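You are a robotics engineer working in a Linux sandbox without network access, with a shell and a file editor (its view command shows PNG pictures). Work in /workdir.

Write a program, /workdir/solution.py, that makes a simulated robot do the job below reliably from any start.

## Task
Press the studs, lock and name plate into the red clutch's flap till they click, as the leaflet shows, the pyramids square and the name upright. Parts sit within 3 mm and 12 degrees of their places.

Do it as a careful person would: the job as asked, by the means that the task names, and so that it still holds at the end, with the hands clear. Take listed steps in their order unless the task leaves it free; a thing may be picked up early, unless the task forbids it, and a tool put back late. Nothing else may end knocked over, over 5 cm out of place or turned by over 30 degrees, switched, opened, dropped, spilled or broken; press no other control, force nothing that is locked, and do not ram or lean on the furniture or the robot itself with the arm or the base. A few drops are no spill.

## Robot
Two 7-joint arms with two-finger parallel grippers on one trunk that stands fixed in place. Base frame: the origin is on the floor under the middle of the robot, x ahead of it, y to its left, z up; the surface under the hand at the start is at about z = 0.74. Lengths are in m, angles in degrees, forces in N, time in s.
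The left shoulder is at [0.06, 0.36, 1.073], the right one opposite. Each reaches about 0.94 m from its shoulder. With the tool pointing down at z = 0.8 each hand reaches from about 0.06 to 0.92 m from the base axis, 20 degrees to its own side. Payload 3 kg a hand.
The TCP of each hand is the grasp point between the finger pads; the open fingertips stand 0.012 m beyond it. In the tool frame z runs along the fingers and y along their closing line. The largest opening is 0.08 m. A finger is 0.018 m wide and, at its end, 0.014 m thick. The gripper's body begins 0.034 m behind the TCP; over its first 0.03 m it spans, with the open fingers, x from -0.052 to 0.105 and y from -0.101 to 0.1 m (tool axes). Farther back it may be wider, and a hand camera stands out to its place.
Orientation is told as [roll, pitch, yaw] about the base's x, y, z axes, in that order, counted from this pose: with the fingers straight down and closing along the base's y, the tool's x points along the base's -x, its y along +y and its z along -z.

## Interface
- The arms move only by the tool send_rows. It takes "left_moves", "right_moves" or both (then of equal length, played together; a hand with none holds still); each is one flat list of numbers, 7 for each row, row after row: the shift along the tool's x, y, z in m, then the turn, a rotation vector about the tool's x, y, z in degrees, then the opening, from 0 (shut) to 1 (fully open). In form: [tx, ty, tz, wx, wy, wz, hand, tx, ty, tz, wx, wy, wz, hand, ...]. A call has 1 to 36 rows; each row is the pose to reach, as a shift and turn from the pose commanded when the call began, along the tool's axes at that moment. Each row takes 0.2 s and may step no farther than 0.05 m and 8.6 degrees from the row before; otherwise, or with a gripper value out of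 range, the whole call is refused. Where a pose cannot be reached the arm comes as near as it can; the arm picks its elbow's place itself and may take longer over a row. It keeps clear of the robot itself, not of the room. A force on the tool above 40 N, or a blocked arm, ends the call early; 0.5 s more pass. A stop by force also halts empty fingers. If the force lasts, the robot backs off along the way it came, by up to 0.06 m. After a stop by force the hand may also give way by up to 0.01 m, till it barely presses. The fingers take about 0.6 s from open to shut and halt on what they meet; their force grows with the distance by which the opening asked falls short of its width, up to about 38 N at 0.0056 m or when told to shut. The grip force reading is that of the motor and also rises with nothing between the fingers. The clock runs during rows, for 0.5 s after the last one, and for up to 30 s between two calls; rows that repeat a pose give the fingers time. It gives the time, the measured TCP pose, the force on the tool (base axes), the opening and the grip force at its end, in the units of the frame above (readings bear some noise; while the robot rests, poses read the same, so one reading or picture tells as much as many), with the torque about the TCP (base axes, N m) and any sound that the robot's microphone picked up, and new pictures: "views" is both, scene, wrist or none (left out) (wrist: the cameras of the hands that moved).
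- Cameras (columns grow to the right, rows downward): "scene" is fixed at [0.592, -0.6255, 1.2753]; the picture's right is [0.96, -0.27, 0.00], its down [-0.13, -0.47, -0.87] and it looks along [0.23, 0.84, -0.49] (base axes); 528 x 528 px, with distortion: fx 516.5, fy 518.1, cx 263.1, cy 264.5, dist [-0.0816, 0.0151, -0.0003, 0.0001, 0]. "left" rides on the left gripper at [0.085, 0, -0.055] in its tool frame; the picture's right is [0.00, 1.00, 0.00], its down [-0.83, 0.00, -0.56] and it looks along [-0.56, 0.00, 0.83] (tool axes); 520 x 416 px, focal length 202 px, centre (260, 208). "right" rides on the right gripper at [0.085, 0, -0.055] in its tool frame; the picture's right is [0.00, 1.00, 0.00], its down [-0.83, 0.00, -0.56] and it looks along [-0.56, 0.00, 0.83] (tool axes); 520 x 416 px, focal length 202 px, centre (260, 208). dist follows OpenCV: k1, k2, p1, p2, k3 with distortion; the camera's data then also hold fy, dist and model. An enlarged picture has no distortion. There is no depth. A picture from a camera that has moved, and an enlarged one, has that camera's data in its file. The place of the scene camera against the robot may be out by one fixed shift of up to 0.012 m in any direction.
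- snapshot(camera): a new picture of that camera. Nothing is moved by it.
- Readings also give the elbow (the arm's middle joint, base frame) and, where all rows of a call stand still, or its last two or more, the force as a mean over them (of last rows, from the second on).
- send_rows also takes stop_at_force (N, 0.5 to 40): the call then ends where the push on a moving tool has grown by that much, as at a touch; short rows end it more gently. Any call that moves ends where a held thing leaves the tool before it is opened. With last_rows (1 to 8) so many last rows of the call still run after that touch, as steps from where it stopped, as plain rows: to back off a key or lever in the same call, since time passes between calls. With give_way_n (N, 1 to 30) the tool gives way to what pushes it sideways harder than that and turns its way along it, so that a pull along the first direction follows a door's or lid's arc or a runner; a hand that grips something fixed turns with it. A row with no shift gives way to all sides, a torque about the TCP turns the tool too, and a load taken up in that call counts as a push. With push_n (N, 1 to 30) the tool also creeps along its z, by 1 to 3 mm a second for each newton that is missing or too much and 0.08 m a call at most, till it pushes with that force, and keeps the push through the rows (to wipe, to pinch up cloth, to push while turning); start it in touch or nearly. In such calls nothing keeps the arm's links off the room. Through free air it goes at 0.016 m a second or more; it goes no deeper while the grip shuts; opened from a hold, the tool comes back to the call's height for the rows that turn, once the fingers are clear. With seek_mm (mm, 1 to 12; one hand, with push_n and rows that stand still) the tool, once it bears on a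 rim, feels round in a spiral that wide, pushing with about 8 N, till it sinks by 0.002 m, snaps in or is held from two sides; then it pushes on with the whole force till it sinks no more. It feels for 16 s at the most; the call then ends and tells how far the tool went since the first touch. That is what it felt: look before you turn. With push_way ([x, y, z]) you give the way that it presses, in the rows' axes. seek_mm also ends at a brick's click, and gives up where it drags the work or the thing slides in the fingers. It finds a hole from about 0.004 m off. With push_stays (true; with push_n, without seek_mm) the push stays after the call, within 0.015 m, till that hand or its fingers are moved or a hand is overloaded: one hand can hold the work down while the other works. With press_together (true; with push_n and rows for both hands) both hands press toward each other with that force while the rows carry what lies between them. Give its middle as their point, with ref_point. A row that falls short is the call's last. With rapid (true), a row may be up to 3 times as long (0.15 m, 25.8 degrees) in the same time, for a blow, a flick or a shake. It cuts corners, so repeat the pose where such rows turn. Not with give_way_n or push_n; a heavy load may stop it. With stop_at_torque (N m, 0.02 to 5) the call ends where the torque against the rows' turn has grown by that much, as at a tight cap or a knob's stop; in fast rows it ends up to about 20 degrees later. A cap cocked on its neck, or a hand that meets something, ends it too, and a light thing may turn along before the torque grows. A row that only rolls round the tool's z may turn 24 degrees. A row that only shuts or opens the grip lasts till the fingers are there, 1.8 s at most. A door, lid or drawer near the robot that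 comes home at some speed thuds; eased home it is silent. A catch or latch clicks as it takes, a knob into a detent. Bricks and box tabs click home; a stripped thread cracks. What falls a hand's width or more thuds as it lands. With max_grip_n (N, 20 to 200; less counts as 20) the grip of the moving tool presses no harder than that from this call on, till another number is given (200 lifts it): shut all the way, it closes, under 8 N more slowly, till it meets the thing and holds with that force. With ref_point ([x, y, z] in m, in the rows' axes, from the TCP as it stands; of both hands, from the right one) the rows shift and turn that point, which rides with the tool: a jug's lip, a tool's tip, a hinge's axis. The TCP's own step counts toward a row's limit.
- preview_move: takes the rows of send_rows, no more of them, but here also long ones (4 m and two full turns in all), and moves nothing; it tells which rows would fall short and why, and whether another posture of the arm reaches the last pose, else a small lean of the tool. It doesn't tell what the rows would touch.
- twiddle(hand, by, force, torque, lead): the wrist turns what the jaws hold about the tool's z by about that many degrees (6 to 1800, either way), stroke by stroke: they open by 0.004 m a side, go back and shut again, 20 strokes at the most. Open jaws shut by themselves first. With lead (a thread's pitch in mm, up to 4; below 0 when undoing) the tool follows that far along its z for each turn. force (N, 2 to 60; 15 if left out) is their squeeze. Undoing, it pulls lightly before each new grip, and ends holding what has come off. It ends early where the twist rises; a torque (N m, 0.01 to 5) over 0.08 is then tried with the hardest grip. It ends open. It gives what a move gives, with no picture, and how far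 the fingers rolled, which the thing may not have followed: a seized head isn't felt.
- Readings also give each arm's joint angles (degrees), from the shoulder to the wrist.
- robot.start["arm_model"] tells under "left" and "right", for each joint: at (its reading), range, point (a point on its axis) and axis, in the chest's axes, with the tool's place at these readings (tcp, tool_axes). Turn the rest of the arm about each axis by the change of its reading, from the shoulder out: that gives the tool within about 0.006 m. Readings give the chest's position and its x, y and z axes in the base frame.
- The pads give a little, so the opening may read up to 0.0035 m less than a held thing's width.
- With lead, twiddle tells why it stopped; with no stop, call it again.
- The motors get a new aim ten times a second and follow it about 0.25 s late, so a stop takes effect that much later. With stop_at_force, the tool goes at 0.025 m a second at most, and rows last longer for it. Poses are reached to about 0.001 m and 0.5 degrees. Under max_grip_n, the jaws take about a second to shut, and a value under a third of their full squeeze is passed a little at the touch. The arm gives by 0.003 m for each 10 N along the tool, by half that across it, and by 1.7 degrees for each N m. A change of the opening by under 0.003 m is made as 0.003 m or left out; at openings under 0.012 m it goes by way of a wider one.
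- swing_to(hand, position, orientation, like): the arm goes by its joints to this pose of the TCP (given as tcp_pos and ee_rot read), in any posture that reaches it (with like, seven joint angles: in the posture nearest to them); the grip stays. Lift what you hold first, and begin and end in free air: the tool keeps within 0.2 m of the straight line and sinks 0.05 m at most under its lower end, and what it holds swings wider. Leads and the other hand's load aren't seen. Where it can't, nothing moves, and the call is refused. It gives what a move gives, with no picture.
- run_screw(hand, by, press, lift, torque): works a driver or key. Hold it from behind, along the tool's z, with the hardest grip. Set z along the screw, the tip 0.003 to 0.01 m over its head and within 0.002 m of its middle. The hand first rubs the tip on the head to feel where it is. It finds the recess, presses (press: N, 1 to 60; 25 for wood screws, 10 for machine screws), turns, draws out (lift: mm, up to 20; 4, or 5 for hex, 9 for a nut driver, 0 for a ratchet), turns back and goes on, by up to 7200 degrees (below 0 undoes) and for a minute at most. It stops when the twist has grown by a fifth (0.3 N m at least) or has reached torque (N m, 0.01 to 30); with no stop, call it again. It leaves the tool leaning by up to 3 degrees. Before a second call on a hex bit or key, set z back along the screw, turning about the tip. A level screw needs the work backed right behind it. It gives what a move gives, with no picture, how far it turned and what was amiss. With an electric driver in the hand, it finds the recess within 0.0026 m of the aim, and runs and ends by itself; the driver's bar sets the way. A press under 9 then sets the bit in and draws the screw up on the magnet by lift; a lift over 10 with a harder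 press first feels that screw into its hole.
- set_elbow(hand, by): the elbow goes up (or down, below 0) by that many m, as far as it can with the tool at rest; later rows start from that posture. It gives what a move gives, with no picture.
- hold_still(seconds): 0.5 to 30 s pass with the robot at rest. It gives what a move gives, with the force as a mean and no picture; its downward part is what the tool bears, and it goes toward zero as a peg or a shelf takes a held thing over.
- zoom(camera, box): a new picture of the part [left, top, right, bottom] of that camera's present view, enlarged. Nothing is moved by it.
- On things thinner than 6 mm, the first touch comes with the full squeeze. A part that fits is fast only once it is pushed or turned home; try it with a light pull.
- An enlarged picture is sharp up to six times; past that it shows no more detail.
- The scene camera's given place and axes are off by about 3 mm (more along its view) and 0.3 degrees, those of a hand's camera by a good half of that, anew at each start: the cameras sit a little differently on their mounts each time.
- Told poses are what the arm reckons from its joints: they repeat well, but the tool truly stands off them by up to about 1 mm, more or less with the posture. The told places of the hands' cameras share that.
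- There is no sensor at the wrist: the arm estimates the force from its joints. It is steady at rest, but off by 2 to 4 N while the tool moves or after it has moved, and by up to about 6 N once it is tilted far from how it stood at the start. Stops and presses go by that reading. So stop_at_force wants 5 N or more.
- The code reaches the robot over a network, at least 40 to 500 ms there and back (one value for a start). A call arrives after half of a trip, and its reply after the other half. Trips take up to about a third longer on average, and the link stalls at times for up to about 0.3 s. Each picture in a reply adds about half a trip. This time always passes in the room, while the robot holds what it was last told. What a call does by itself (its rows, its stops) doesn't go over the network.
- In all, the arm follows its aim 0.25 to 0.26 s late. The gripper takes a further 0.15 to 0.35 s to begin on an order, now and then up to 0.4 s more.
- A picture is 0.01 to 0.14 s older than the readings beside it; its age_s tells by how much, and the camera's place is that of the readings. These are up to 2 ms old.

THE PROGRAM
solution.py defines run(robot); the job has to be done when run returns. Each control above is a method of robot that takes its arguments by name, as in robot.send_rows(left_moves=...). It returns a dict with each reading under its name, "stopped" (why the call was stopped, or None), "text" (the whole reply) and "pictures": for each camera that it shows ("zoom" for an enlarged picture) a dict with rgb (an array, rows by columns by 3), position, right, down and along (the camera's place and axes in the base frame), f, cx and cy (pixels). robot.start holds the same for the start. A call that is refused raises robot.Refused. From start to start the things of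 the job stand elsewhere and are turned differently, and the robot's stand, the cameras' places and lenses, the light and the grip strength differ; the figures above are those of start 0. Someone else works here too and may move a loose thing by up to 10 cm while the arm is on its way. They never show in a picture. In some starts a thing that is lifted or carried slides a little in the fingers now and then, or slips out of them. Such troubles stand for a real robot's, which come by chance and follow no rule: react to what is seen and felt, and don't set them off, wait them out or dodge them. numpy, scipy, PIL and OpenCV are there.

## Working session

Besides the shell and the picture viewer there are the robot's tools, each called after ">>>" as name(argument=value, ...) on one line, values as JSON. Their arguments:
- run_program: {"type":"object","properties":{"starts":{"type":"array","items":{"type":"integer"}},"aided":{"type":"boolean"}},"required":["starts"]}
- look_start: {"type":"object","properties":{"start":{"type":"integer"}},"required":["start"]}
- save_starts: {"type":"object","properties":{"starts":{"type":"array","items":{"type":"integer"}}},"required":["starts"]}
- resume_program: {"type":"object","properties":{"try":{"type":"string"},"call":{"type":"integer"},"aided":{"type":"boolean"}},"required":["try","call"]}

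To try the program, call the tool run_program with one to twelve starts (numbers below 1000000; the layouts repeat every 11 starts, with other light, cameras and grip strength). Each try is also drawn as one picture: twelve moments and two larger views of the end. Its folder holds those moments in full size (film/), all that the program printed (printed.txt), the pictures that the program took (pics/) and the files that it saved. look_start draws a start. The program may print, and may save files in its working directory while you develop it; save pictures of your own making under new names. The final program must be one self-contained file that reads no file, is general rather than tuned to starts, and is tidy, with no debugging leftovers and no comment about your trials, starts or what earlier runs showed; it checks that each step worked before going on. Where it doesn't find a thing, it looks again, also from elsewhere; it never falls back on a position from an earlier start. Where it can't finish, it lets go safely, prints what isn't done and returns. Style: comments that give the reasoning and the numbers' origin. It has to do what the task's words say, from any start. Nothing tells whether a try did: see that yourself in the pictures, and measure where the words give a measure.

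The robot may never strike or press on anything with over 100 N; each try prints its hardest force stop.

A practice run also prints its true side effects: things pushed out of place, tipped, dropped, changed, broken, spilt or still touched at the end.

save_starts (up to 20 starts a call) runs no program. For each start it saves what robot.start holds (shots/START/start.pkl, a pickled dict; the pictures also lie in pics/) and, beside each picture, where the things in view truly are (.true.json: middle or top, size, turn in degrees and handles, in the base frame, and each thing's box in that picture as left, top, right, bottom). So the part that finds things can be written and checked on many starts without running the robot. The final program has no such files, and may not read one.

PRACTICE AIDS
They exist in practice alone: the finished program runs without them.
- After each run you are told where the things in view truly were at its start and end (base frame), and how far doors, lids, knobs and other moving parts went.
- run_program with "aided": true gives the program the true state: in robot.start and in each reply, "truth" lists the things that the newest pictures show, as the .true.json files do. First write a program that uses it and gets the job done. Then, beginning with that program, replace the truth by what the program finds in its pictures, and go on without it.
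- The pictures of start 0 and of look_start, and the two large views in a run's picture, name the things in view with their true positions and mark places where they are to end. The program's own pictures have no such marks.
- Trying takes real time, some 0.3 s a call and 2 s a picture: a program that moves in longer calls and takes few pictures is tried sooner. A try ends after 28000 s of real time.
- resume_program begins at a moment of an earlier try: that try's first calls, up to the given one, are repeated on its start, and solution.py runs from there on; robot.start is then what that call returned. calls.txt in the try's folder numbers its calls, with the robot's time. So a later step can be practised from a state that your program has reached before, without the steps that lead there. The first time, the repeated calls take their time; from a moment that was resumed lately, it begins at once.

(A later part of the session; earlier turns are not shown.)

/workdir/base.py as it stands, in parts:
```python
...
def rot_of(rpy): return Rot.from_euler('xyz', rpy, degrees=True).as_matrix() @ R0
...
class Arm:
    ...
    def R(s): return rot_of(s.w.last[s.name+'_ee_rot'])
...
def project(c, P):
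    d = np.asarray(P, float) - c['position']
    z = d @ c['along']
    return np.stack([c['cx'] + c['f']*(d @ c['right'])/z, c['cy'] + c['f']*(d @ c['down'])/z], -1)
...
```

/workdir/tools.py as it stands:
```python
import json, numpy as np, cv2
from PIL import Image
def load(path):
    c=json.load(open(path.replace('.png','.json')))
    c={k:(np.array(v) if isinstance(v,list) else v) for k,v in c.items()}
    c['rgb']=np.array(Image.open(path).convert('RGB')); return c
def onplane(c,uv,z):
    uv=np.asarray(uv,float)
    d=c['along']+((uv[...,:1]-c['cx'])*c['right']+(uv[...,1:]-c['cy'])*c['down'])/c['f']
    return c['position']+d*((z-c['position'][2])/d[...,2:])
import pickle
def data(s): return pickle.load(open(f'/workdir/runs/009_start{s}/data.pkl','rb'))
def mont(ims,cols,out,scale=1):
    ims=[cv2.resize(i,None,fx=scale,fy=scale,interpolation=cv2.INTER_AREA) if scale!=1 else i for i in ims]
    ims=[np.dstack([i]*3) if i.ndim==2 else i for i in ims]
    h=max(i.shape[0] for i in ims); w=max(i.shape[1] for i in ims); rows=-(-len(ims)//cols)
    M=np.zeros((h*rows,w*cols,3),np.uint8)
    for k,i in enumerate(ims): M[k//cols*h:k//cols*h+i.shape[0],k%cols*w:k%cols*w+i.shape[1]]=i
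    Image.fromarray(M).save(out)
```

View /workdir/v/a.png

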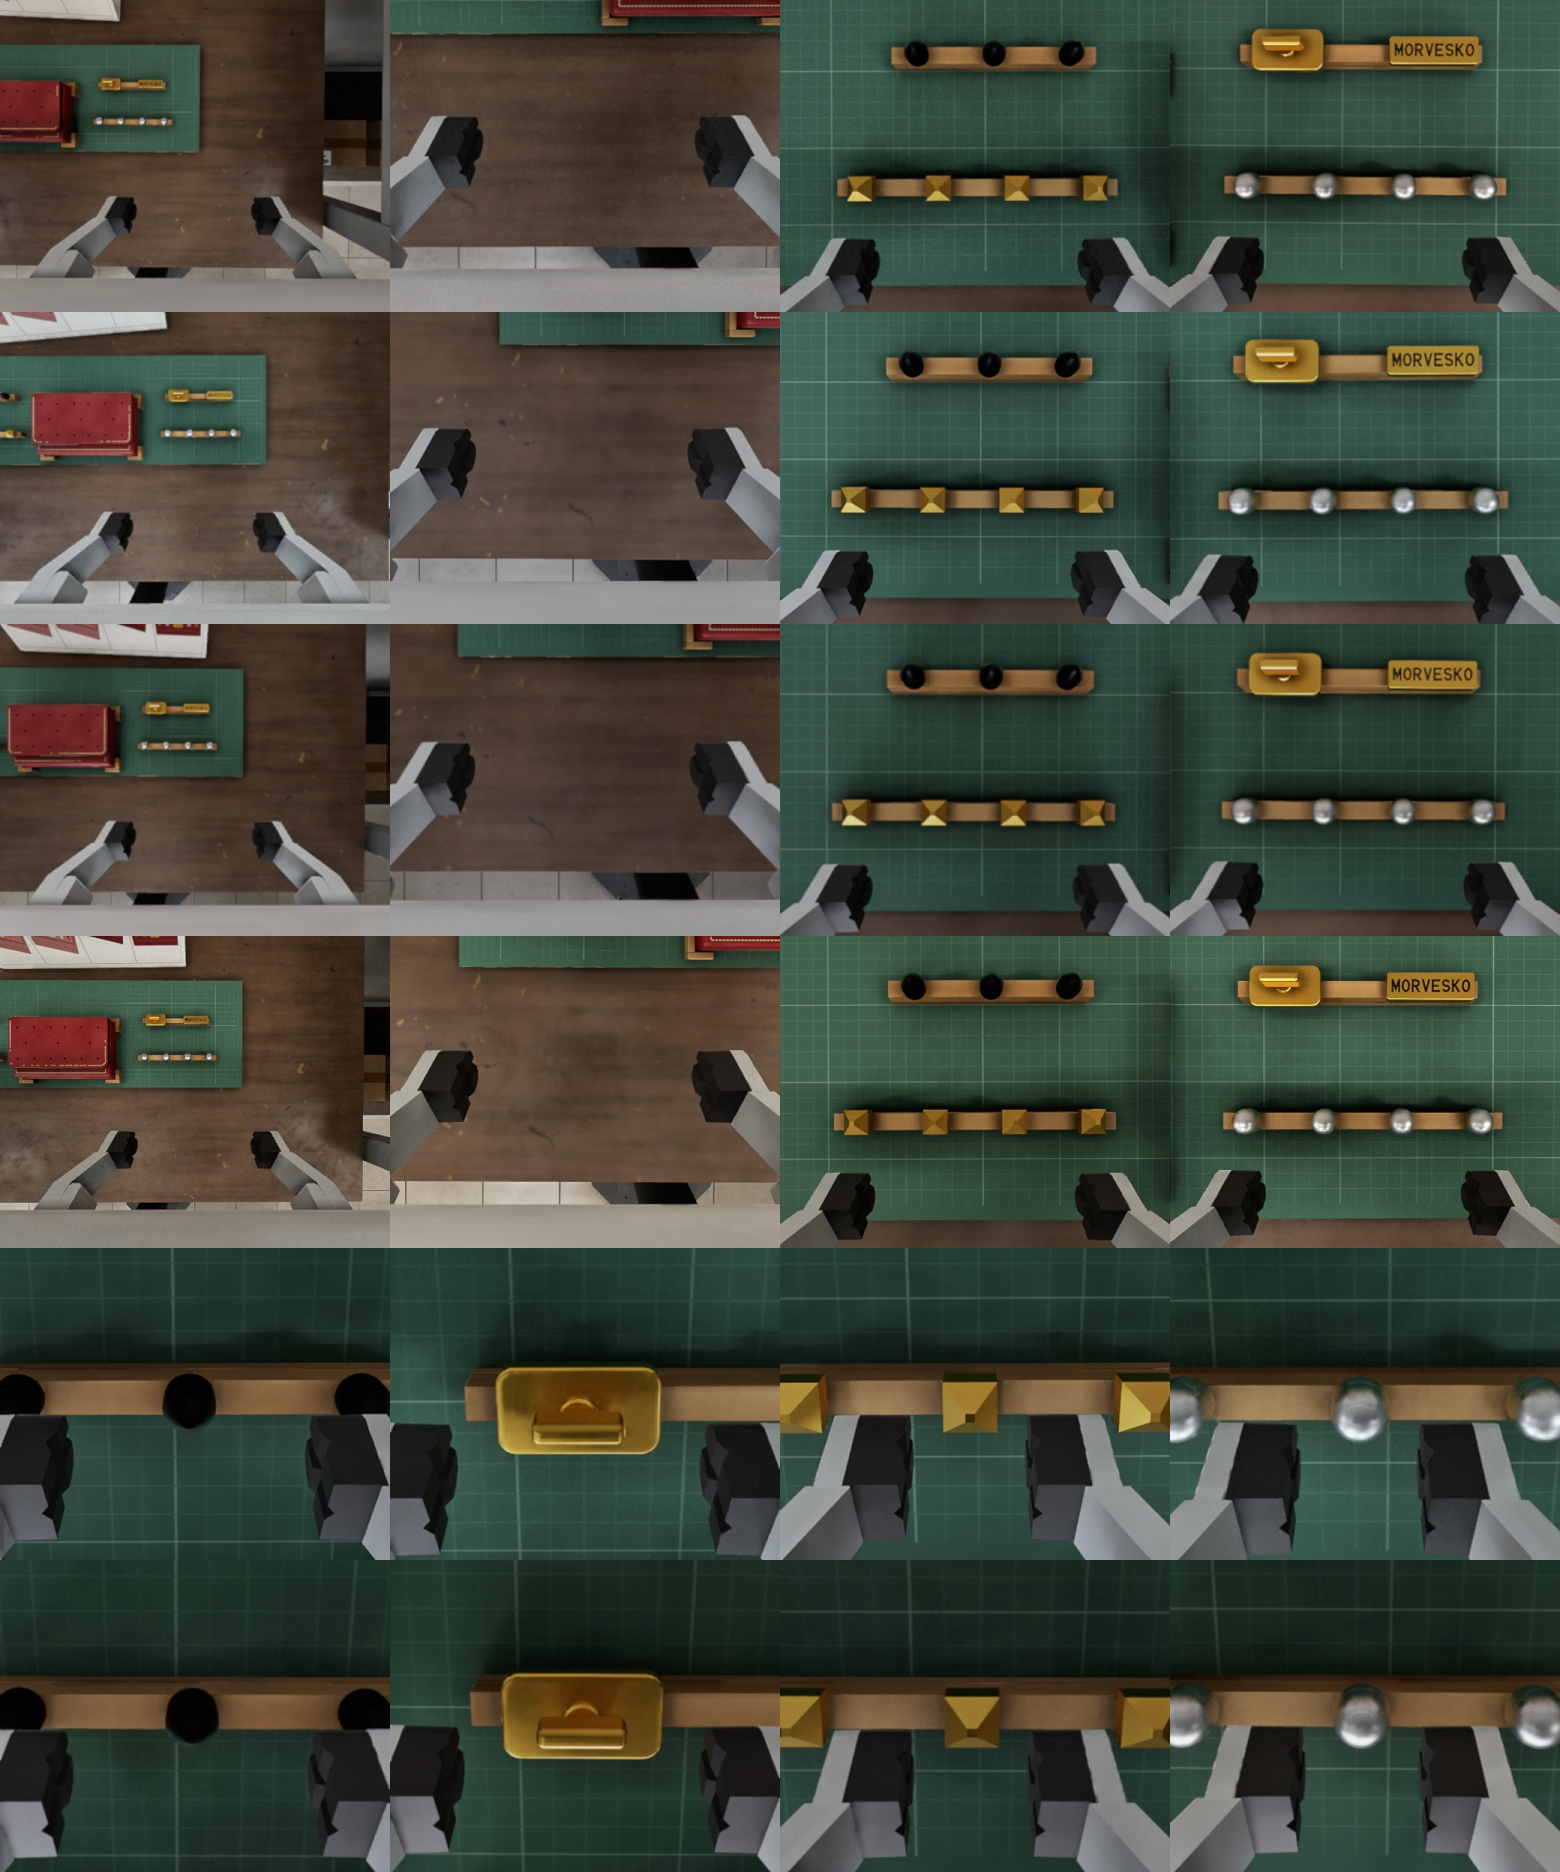

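```bash
cd /workdir; python3 - <<'EOF'
from tools import *
c=load('runs/004_start0/pics/014_zoom.png'); print({k:v for k,v in c.items() if k!='rgb'})
im=(255*(c['rgb']/255.)**0.7).astype(np.uint8)
im=cv2.resize(im[60:320,30:490],None,fx=3,fy=3,interpolation=cv2.INTER_CUBIC)
for x in range(40,490,20): cv2.line(im,((x-30)*3,0),((x-30)*3,12),(255,255,0),1); cv2.putText(im,str(x),((x-30)*3-12,26),0,0.4,(255,255,0))
for y in range(80,320,20): cv2.line(im,(0,(y-60)*3),(12,(y-60)*3),(255,255,0),1); cv2.putText(im,str(y),(14,(y-60)*3+4),0,0.4,(255,255,0))
Image.fromarray(im).save('v/a.png')
EOF
```

```text
{'position': array([0.8049, 0.3392, 0.8994]), 'right': array([ 0.0065, -1.    ,  0.0015]), 'down': array([-0.9972, -0.0064,  0.0744]), 'along': array([-0.0744, -0.0019, -0.9972]), 'f': 750.8, 'cx': 260.0, 'cy': -118.9, 'age_s': 0.037}
```

View /workdir/v/a.png

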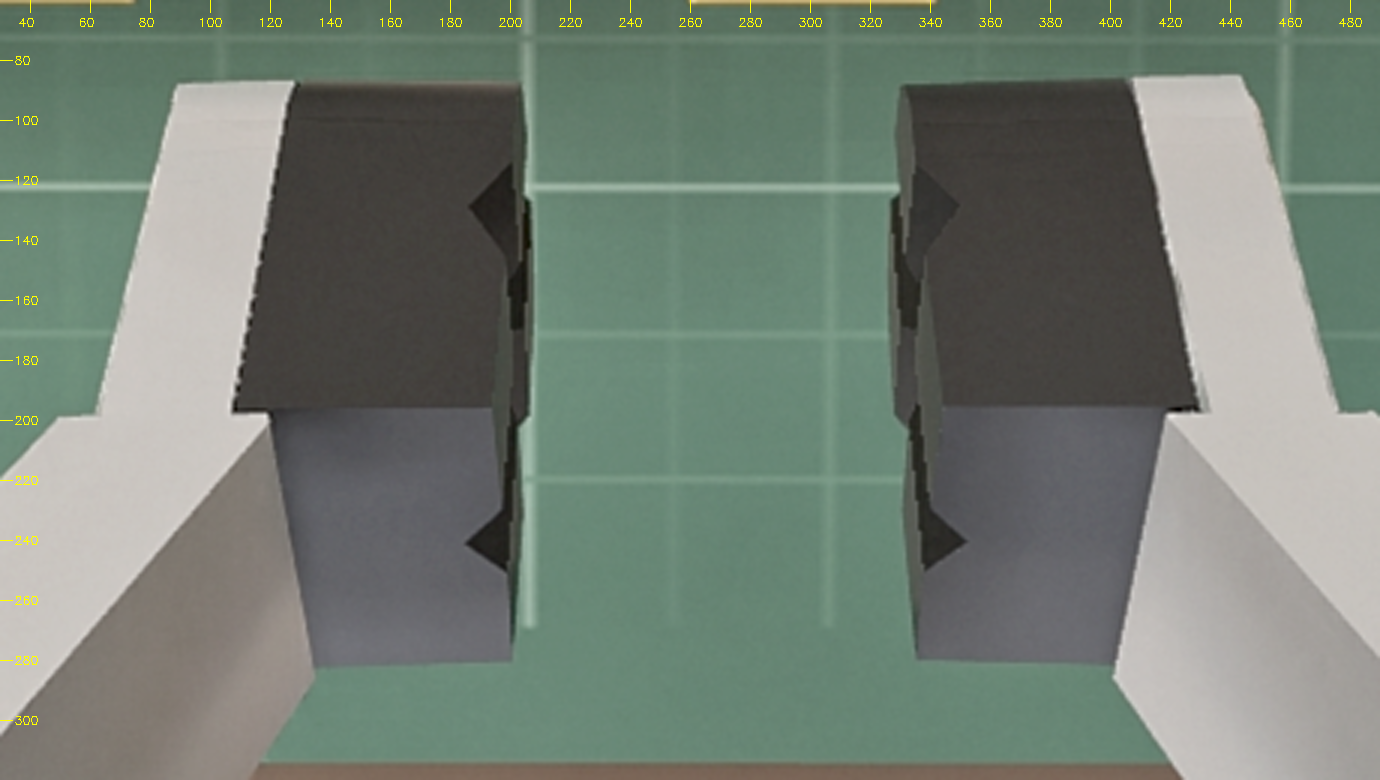

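```bash
cd /workdir; python3 - <<'EOF'
from tools import *
from scipy.spatial.transform import Rotation as Rot
np.set_printoptions(precision=2,suppress=True,linewidth=200)
for s in (0,1,5):
    D=data(s)
    for k,c in D.items():
        A=np.array([c['right'],c['down'],c['along']])@c['R']
        print(s,k,c['R'].T@(c['position']-c['p'])*1000, A[2]*100, A[0]*100, c['f'],c['cx'],c['cy'],c['opening'],c['age_s']) if 'left' in k else 0
EOF
```

```text
0 survey_left [ 84.84   0.47 -56.04] [-56.1   -0.02  82.78] [  0.05 100.     0.06] 202.1 260.0 208.0 0.0799 0.049
0 fingers_left [ 84.81   0.47 -56.18] [-56.1   -0.01  82.78] [  0.04 100.     0.05] 375.4 260.0 52.0 0.0799 0.043
0 rails_left [ 85.19   0.5  -55.72] [-56.25  -0.02  82.68] [  0.17 100.     0.15] 350.4 260.0 221.9 0.0799 0.037
0 hover1_left [ 84.74   0.2  -55.82] [-55.99   0.05  82.85] [  0.24 100.     0.1 ] 657.0 260.0 42.2 0.05 0.021
0 hover2_left [ 85.24   0.8  -55.51] [-56.28   0.05  82.66] [  0.08 100.    -0.01] 657.0 260.0 42.2 0.024 0.031
0 flap_left [ 85.3    0.23 -55.89] [-56.11  -0.05  82.77] [  0.08 100.     0.12] 350.4 260.0 221.9 0.0799 0.019
1 survey_left [ 85.34   0.06 -55.75] [-56.18   0.05  82.73] [  0.18 100.     0.06] 202.1 260.0 208.0 0.0801 0.116
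1 fingers_left [ 85.28   0.56 -55.67] [-56.18   0.05  82.73] [  0.14 100.     0.04] 375.4 260.0 52.0 0.0801 0.1
1 rails_left [ 85.45   0.63 -55.55] [-56.2   -0.18  82.71] [  0.06 100.     0.27] 350.4 260.0 221.9 0.0801 0.125
1 hover1_left [ 85.17   0.8  -55.43] [-56.24  -0.06  82.68] [ -0.   100.     0.07] 657.0 260.0 42.2 0.0501 0.103
1 hover2_left [ 85.43   0.3  -55.43] [-56.25  -0.04  82.68] [ -0.02 100.     0.04] 657.0 260.0 42.2 0.0241 0.101
1 flap_left [ 85.     1.21 -55.25] [-56.33  -0.02  82.63] [  0.01 100.     0.05] 350.4 260.0 221.9 0.0798 0.119
5 survey_left [ 85.46   0.74 -56.18] [-56.04   0.2   82.82] [ -0.03 100.    -0.26] 202.1 260.0 208.0 0.08 0.045
5 fingers_left [ 85.43   1.04 -55.6 ] [-56.07   0.2   82.8 ] [ -0.04 100.    -0.27] 375.4 260.0 52.0 0.08 0.045
5 rails_left [ 85.34   0.94 -55.7 ] [-56.19   0.08  82.72] [ -0.04 100.    -0.13] 350.4 260.0 221.9 0.08 0.022
5 hover1_left [ 85.16   1.1  -55.66] [-56.14  -0.04  82.75] [ -0.05 100.     0.02] 657.0 260.0 42.2 0.05 0.031
5 hover2_left [ 85.37   0.6  -55.67] [-56.27   0.08  82.66] [  0.01 100.    -0.08] 657.0 260.0 42.2 0.0239 0.034
5 flap_left [ 85.17   1.17 -55.82] [-56.13   0.05  82.76] [  0.   100.    -0.06] 350.4 260.0 221.9 0.08 0.039
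```

```bash
cd /workdir; python3 - <<'EOF'
from tools import *
from base import rot_of
np.set_printoptions(precision=2,suppress=True,linewidth=200)
for s in range(6):
    st=pickle.load(open(f'shots/{s}/start.pkl','rb')); D=data(s)
    for h in ('left','right'):
        c=st['pictures'][h]; R=rot_of(st[h+'_ee_rot'])
        A=np.array([c['right'],c['down'],c['along']])@R
        o=[(d['R'].T@(d['position']-d['p'])*1000) for k,d in D.items() if h in k]
        print(s,h,R.T@(c['position']-st[h+'_tcp_pos'])*1000, A[2]*100, A[0]*100, np.mean(o,0), np.std(o,0))
EOF
```

```text
0 left [ 85.6  -0.4 -55.6] [-56.3    0.08  82.65] [  0.1  100.    -0.03] [ 85.02   0.44 -55.86] [0.23 0.2  0.22]
0 right [ 84.7   0.7 -54.5] [-56.18   0.03  82.72] [  0.11 100.     0.03] [ 84.89  -0.82 -54.49] [0.1  0.11 0.33]
1 left [ 85.1   -0.8  -55.35] [-56.19   0.17  82.71] [  0.16 100.    -0.1 ] [ 85.28   0.59 -55.51] [0.16 0.36 0.16]
1 right [ 85.4    0.25 -54.6 ] [-56.14   0.17  82.75] [  0.15 100.    -0.1 ] [ 84.46  -0.68 -54.58] [0.12 0.49 0.23]
2 left [ 85.6  -0.3 -55.7] [-56.23   0.11  82.69] [  0.07 100.    -0.09] [ 84.85   0.15 -56.  ] [0.17 0.32 0.21]
2 right [ 84.7   0.6 -54.4] [-56.26   0.07  82.67] [  0.01 100.    -0.08] [ 85.2   -0.42 -54.4 ] [0.2  0.19 0.16]
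3 left [ 84.9   -0.55 -55.7 ] [-56.28   0.07  82.66] [  0.09 100.    -0.03] [ 85.46   0.66 -55.27] [0.15 0.22 0.1 ]
3 right [ 85.4   0.7 -54.4] [-56.28   0.09  82.66] [  0.02 100.    -0.09] [ 84.48  -0.47 -54.79] [0.08 0.23 0.06]
4 left [ 85.1   1.  -55.5] [-56.09  -0.13  82.78] [ -0.06 100.     0.1 ] [ 85.13  -0.69 -55.79] [0.26 0.22 0.31]
4 right [ 84.49  -0.6  -54.25] [-56.15  -0.14  82.75] [ -0.   100.     0.15] [ 85.25   0.61 -54.25] [0.41 0.25 0.17]
5 left [ 85.2  -0.6 -55.6] [-56.25  -0.06  82.68] [ -0.09 100.     0.01] [ 85.32   0.93 -55.77] [0.12 0.2  0.2 ]
5 right [ 85.3   0.6 -54.1] [-56.31  -0.03  82.63] [ -0.07 100.    -0.01] [ 84.44  -0.74 -54.51] [0.24 0.18 0.29]
```

```bash
cd /workdir; cat > cal0.py <<'EOF'
from tools import *
from base import rot_of
from scipy.ndimage import map_coordinates
from scipy.optimize import minimize
np.set_printoptions(precision=2,suppress=True,linewidth=200)
AX=np.array([[0,1,0],[-0.827,0,-0.5622],[-0.5622,0,0.827]]); C0=np.array([0.085,0,-0.055])
def back(uv,d0,x=0.0088,f=750.8,cx=260,cy=-118.9):
    d=AX.T@[(uv[0]-cx)/f,(uv[1]-cy)/f,1]; c=C0+d0
    return c+d*(x-c[0])/d[0]
# segments: image points, ordered so that the brighter side is on the right when walking from a to b (image coords, y down)
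segs=[((127.3,92),(108.8,192),-1),((408.2,90),(428.6,192),1),((63.5,193),(87.5,94),-1),((474.6,192),(450,100),1),
      ((92,87.8),(124,87),-1),((411,85.6),(441,85),1),((125,196.2),(188,196),-1),((350,195.3),(414,195.3),1)]
def model(d0):
    M=[]
    for a,b,s in segs:
        A,B=back(a,d0),back(b,d0); A[1]-=s*0.008; B[1]-=s*0.008; M.append((A,B,s))
    return M
def fit(c,M):
    g=cv2.GaussianBlur(np.sqrt(c['rgb'].astype(np.float32).mean(2)),(0,0),1.0)
    t=np.linspace(0,1,12)[:,None]
    def proj(P,d):
        q=(P-C0-d)@AX.T; return np.stack([c['cx']+c['f']*q[...,0]/q[...,2],c['cy']+c['f']*q[...,1]/q[...,2]],-1)
    P=np.array([A+(B-A)*t+[0,s*c['opening']/2,0] for A,B,s in M]); uv=proj(P,0); T=uv[:,-1]-uv[:,0]; T/=np.linalg.norm(T,axis=1)[:,None]
    N=np.stack([-T[:,1],T[:,0]],-1)[:,None]*np.array([1,-1,1,-1,1,1,1,1])[:,None,None]
    def sc(d,w=1.0):
        uv=proj(P,d[...,None,None,:])
        S=lambda q: map_coordinates(g,[q[...,1]-.5,q[...,0]-.5],order=1,mode='nearest')
        return (S(uv+w*N)-S(uv-w*N)).mean((-1,-2))
    r=np.arange(-6,6.1,1)*1e-3; G=np.stack(np.meshgrid(r,r,r),-1).reshape(-1,3)
    d=G[np.argmax(sc(G,3))]
    o=minimize(lambda x:-sc(x*1e-3),d*1e3,method='Nelder-Mead',options=dict(initial_simplex=d*1e3+np.vstack([[0,0,0],np.eye(3)*.6]),xatol=.01))
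    return o.x,-o.fun
if __name__=='__main__':
    d0=np.array([0,-0.001,0])
    for it in range(3):
        M=model(d0); O=[]
        for s in range(12):
            D=data(s)
            for h in ('left','right'):
                o=[fit(D[k+'_'+h],M) for k in ('fingers','hover1','hover2')]
                O.append([x[0] for x in o])
                if it==2 and s<4: print(s,h,*[f'{x[0]} {x[1]:.2f}' for x in o])
        O=np.array(O); print('mean',O.mean(0).ravel(),'sd',O.mean(1).std(0),'within',(O-O.mean(1,keepdims=True)).std(0).ravel(), 'start0',O[0].mean(0))
        d0=d0-O.mean((0,1))*1e-3
    print(d0*1000)
    for A,B,s in M: print(A*1000,B*1000,s)
EOF
python3 cal0.py
```

```text
mean [ 0.45  0.08 -0.36  0.63  0.17 -0.57  1.49  0.08 -1.07] sd [1.57 1.04 1.79] within [0.38 0.15 0.36 0.7  0.3  0.48 0.34 0.16 0.17] start0 [-0.4  -0.97  0.3 ]
mean [ 0.12 -0.04 -0.12  0.05  0.09 -0.11  0.76 -0.04 -0.54] sd [1.58 1.05 1.79] within [0.42 0.17 0.33 0.8  0.35 0.62 0.39 0.18 0.32] start0 [-0.9  -1.08  0.66]
0 left [-1.36 -1.13  0.93] 2.46 [-1.12 -1.05  0.84] 2.78 [-0.78 -1.07  0.68] 2.63
0 right [ 2.16 -0.16  0.16] 2.22 [ 2.35 -0.21 -0.14] 1.48 [ 2.75 -0.16 -0.28] 2.54
1 left [ 0.65 -1.61 -0.79] 2.30 [ 0.09 -1.94 -0.27] 2.36 [ 1.31 -1.57 -1.07] 2.14
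1 right [ 0.12  0.62 -1.07] 1.83 [ 0.34  0.64 -1.1 ] 1.30 [ 0.72  0.66 -1.21] 1.92
2 left [-1.14 -1.59  2.25] 2.03 [-1.82 -1.93  2.66] 1.97 [-0.87 -1.62  2.06] 2.23
2 right [-2.3  -0.07  0.38] 2.30 [-2.31 -0.13  0.33] 1.34 [-2.03 -0.09  0.19] 2.11
3 left [ 0.46  1.13 -0.38] 2.28 [ 0.72  1.18 -0.68] 2.52 [ 1.17  1.16 -0.84] 2.28
3 right [-1.9   1.13  3.46] 2.01 [-1.5   1.08  3.34] 1.25 [-1.26  1.19  3.19] 2.19
mean [-0.   -0.05 -0.01 -0.21  0.07  0.12  0.49 -0.05 -0.31] sd [1.58 1.08 1.8 ] within [0.43 0.18 0.33 0.81 0.36 0.62 0.4  0.19 0.32] start0 [-1.09 -1.08  0.82]
[-1.26 -1.1   0.99]
[ 8.8  -9.8   9.11] [ 8.8  -9.81 -4.8 ] -1
[8.8  9.58 9.43] [ 8.8   9.51 -4.8 ] 1
[  8.8  -14.79  -4.92] [  8.8  -14.75   8.79] -1
[ 8.8  14.59 -4.8 ] [ 8.8  14.52  7.86] 1
[  8.8  -14.37   9.78] [  8.8  -10.34   9.91] -1
[ 8.8  10.05 10.13] [ 8.8  13.88 10.23] 1
[ 8.8  -7.95 -5.31] [ 8.8  -1.03 -5.28] -1
[ 8.8   0.79 -5.2 ] [ 8.8   7.83 -5.2 ] 1
```

```bash
cd /workdir; cat > cal1.py <<'EOF'
from cal0 import *
from scipy.optimize import least_squares
M=model(np.array([-1.26,-1.1,0.99])*1e-3)
CAL={}
def cams(s):
    D=data(s)
    for h in ('left','right'):
        d=fit(D['fingers_'+h],M)[0]*1e-3
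        for k,c in D.items():
            if h in k:
                c['told']=c['position']; c['position']=c['p']+c['R']@(C0+d); c['right'],c['down'],c['along']=AX@c['R'].T
    return D
if __name__=='__main__':
  ALL={s:cams(s) for s in range(12)}; pickle.dump(ALL,open('all.pkl','wb'))
  PP=[]
  for s,D in ALL.items():
    c=D['flap_left']; r=c['rgb'][...,0].astype(np.float32)
    bg=cv2.morphologyEx(cv2.GaussianBlur(r,(0,0),1),cv2.MORPH_CLOSE,np.ones((21,21)))
    n,lab,st,ce=cv2.connectedComponentsWithStats((r<0.55*bg).astype(np.uint8))
    P=[]
    for i in range(1,n):
        p=onplane(c,ce[i]+0.5,0.790)-[0.795,c['yc'],0.79]
        if 35<st[i,4]<130 and abs(p[0])<0.037 and abs(p[1])<0.086: P.append(p[:2])
    P=np.array(sorted(P,key=lambda p:(round(p[0]/0.03),p[1])))*1000
    print(s,len(P),P.mean(0),np.abs(P-P.mean(0)).mean(0), np.sqrt(np.median(st[1:,4][(st[1:,4]>35)&(st[1:,4]<130)])/np.pi)*2*(c['position'][2]-.79)/c['f']*1000)
    if len(P)==15: PP.append(P-P.mean(0))
  print(np.mean(PP,0).T)
  # colours
  for s in (0,1,3,5,8,9):
    D=ALL[s]; yc=D['flap_left']['yc']; out=[]
    def col(c,P,r=3):
        d=np.array(P)-c['position']; u=int(c['cx']+c['f']*(d@c['right'])/(d@c['along'])); v=int(c['cy']+c['f']*(d@c['down'])/(d@c['along']))
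        m=np.median(c['rgb'][v-r:v+r+1,u-r:u+r+1].reshape(-1,3),0)+4; return f"{m[1]:3.0f}({np.log(m[0]/m[1]):5.2f},{np.log(m[2]/m[1]):5.2f})"
    l,r=D['rails_left'],D['rails_right']; f=D['fingers_left']
    print(s,'pyr',col(l,[.771,yc+.212,.772],8),'wood',col(l,[.771,yc+.235,.764]),'mat',col(l,[.81,yc+.235,.752],9),'cone',col(l,[.851,yc+.225,.77],6),'dome',col(r,[.771,yc-.212,.772],8),'lock',col(r,[.851,yc-.204,.769]),'red',col(D['flap_left'],[.78,yc,.79]),'white',col(f,f['p']+f['R']@[.0088,.052,0.002],1))
EOF
python3 cal1.py
```

```text
0 15 [-1.16 -0.93] [24.98 46.34] 4.163582903748805
1 15 [-0.71  0.96] [24.92 46.27] 3.914420724352049
2 15 [0.03 1.14] [25.   46.42] 3.8377345499183573
3 15 [0.26 0.78] [25.28 46.95] 4.041150880086378
4 15 [-0.38  0.45] [24.94 46.32] 4.375119642306908
5 15 [-0.48  0.2 ] [24.99 46.4 ] 3.837708266964995
6 15 [-0.57  0.16] [24.98 46.41] 3.9951321044635533
7 15 [-0.33  0.27] [25.02 46.44] 3.989303339323514
8 15 [-0.99 -0.43] [24.93 46.33] 3.9496571132238336
9 15 [-0.6   0.27] [25.02 46.46] 4.169771123726257
10 15 [-0.82  0.36] [24.95 46.37] 3.844127620619351
11 15 [-0.49  0.64] [24.99 46.4 ] 4.338502213332892
[[-31.16 -31.21 -31.22 -31.24 -31.29 -31.31   0.03   0.01  -0.04  31.29  31.26  31.23  31.23  31.2   31.19]
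 [-80.64 -47.38 -14.14  14.07  47.33  80.62 -63.99  -0.02  64.   -80.59 -47.34 -14.09  14.12  47.38  80.68]]
0 pyr 161( 0.25,-0.95) wood 165( 0.24,-0.43) mat 114(-0.33,-0.24) cone  15(-0.07, 0.06) dome 192( 0.00,-0.01) lock 138( 0.28,-1.00) red  36( 1.22, 0.00) white 182( 0.05,-0.03)
1 pyr 102( 0.32,-1.01) wood 125( 0.24,-0.42) mat  82(-0.42,-0.17) cone  11( 0.00, 0.09) dome 150( 0.04,-0.03) lock 102( 0.36,-1.13) red  24( 1.35, 0.12) white 162( 0.01, 0.00)
3 pyr 119( 0.28,-0.97) wood 129( 0.22,-0.39) mat  89(-0.43,-0.13) cone   9(-0.12, 0.00) dome 168(-0.02, 0.01) lock 119( 0.27,-1.02) red  31( 1.19, 0.09) white 166(-0.01, 0.02)
5 pyr  98( 0.29,-0.97) wood 109( 0.26,-0.43) mat  65(-0.44,-0.20) cone  12( 0.00, 0.15) dome 150( 0.01,-0.01) lock 109( 0.31,-1.03) red  25( 1.28, 0.11) white 168( 0.00, 0.01)
8 pyr 103( 0.31,-1.05) wood 112( 0.30,-0.48) mat  79(-0.36,-0.28) cone  11(-0.10, 0.00) dome 159( 0.07,-0.06) lock 126( 0.35,-1.05) red  25( 1.34, 0.00) white 187( 0.02,-0.02)
9 pyr  92( 0.35,-1.09) wood 116( 0.30,-0.53) mat  90(-0.37,-0.24) cone   7( 0.00, 0.00) dome 161( 0.03,-0.04) lock 115( 0.35,-1.13) red  23( 1.42,-0.04) white 170( 0.05,-0.08)
```

```bash
cd /workdir
cat > cal2.py <<'EOF'
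from tools import *
from base import project
from scipy.ndimage import map_coordinates
from scipy.optimize import minimize
np.set_printoptions(precision=2,suppress=True,linewidth=200)
ALL=pickle.load(open('all.pkl','rb'))
A=np.linspace(0,2*np.pi,40,endpoint=False)
def ring(r,z): return np.c_[r*np.cos(A),r*np.sin(A),np.full(40,z)]
def rrect(a,b,r,z): return np.c_[np.sign(np.cos(A+.01))*(a-r)+r*np.cos(A),np.sign(np.sin(A+.01))*(b-r)+r*np.sin(A),np.full(40,z)]
def feat(c,kind):
    I=cv2.GaussianBlur(c['rgb'].astype(np.float32),(0,0),1.0); R,G,B=I.transpose(2,0,1)
    if kind=='gold': return np.sqrt(np.clip(np.minimum(R,1.35*G)-1.9*B,0,None)+5)[...,None]
    if kind=='dark': return -np.sqrt(np.minimum(I.max(2),50))[...,None]
    return np.sqrt(I)
def hull(c,P):
    h=cv2.convexHull(project(c,P).astype(np.float32))[:,0].astype(float); h=np.vstack([h,h[:1]])
    s=np.r_[0,np.cumsum(np.linalg.norm(np.diff(h,axis=0),axis=1))]; t=np.linspace(0,s[-1],80,endpoint=False)
    q=np.c_[np.interp(t,s,h[:,0]),np.interp(t,s,h[:,1])]; T=np.roll(q,-1,0)-np.roll(q,1,0); T/=np.linalg.norm(T,axis=1)[:,None]
    return q,np.c_[T[:,1],-T[:,0]]
def score(c,F,P,w=1.2):
    q,N=hull(c,P); S=lambda q: np.stack([map_coordinates(F[...,k],[q[:,1]-.5,q[:,0]-.5],order=1,mode='nearest') for k in range(F.shape[2])],-1)
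    d=S(q-w*N)-S(q+w*N)
    return d.mean() if F.shape[2]==1 else np.sqrt(np.linalg.norm(d,axis=1)).mean()
shapes={'cone':(lambda h,r,t:np.vstack([ring(r,0),ring(r,h),ring(t,13)]),[5,7,1.3],'dark','left',[(.851,.179),(.851,.225),(.851,.271)],'hover1'),
 'pyr':(lambda h,r,t:np.vstack([rrect(r,r,.01,h),rrect(t,t,.01,11)]),[4.5,7,1.2],'gold','left',[(.771,.166),(.771,.212),(.771,.258),(.771,.304)],'hover2'),
 'dome':(lambda h,r,t:np.vstack([ring(r,0)]+[ring(r*np.cos(a),h+(t-h)*np.sin(a)) for a in np.linspace(0,1.5,9)]),[5,7.5,11],'any','right',[(.771,-.166),(.771,-.212),(.771,-.258),(.771,-.304)],'hover2'),
 'lock':(lambda h,r,t:rrect(r,t,5,h),[5,12,21],'gold','right',[(.851,-.189)],'hover1'),
 'name':(lambda h,r,t:rrect(r,t,2,h),[5,8,26],'gold','right',[(.851,-.275)],None)}
ims=[]
for k,(fn,x0,ft,h,pos,hov) in shapes.items():
    res=[]
    for s in range(0,12):
        D=ALL[s]; obs=[(D['rails_'+h],p) for p in pos]
        if hov: obs+=[(D[hov+'_'+h],p) for p in pos if abs(abs(p[1])-0.21)<0.05]
        obs=[(c,feat(c,ft),np.array([p[0],p[1]+c['yc'],0.764])) for c,p in obs]
        f=lambda x,w=1.2:-sum(score(c,F,p+(fn(*x[:3])+[x[3],x[4],0])*1e-3,w) for c,F,p in obs)
        x=np.r_[x0,0,0]
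        for w in (3,1.2): x=minimize(f,x,args=(w,),method='Nelder-Mead',options=dict(initial_simplex=x+np.vstack([np.zeros(5),np.eye(5)*.4]),xatol=.03,fatol=1)).x
        res.append(x)
        if s==3:
            c,F,p=obs[-2] if len(pos)>1 else obs[-1]; im=cv2.resize(c['rgb'],None,fx=3,fy=3,interpolation=cv2.INTER_CUBIC); q,_=hull(c,p+(fn(*x[:3])+[x[3],x[4],0])*1e-3)
            for u in q: cv2.circle(im,(int(u[0]*3),int(u[1]*3)),1,(255,0,255),-1)
            m=(q.mean(0)*3).astype(int); ims.append(im[max(m[1]-200,0):m[1]+200,max(0,m[0]-250):m[0]+250])
    print(k,np.median(res,0),np.std(res,0))
mont(ims,3,'v/a.png')
EOF
python3 cal2.py
```

```text
cone [3.6  6.35 1.94 0.61 0.57] [0.99 0.19 1.38 0.2  0.55]
pyr [6.06 7.1  0.37 0.51 0.42] [0.82 0.12 1.04 0.31 0.6 ]
dome [ 6.42  6.93 12.99  0.35  0.41] [1.97 0.76 1.52 0.78 0.64]
lock [ 5.13 11.44 20.86  0.42  0.07] [0.42 0.2  0.09 0.49 0.66]
name [ 5.26  7.56 25.99  0.15  0.14] [0.63 0.61 0.1  0.8  0.64]
```

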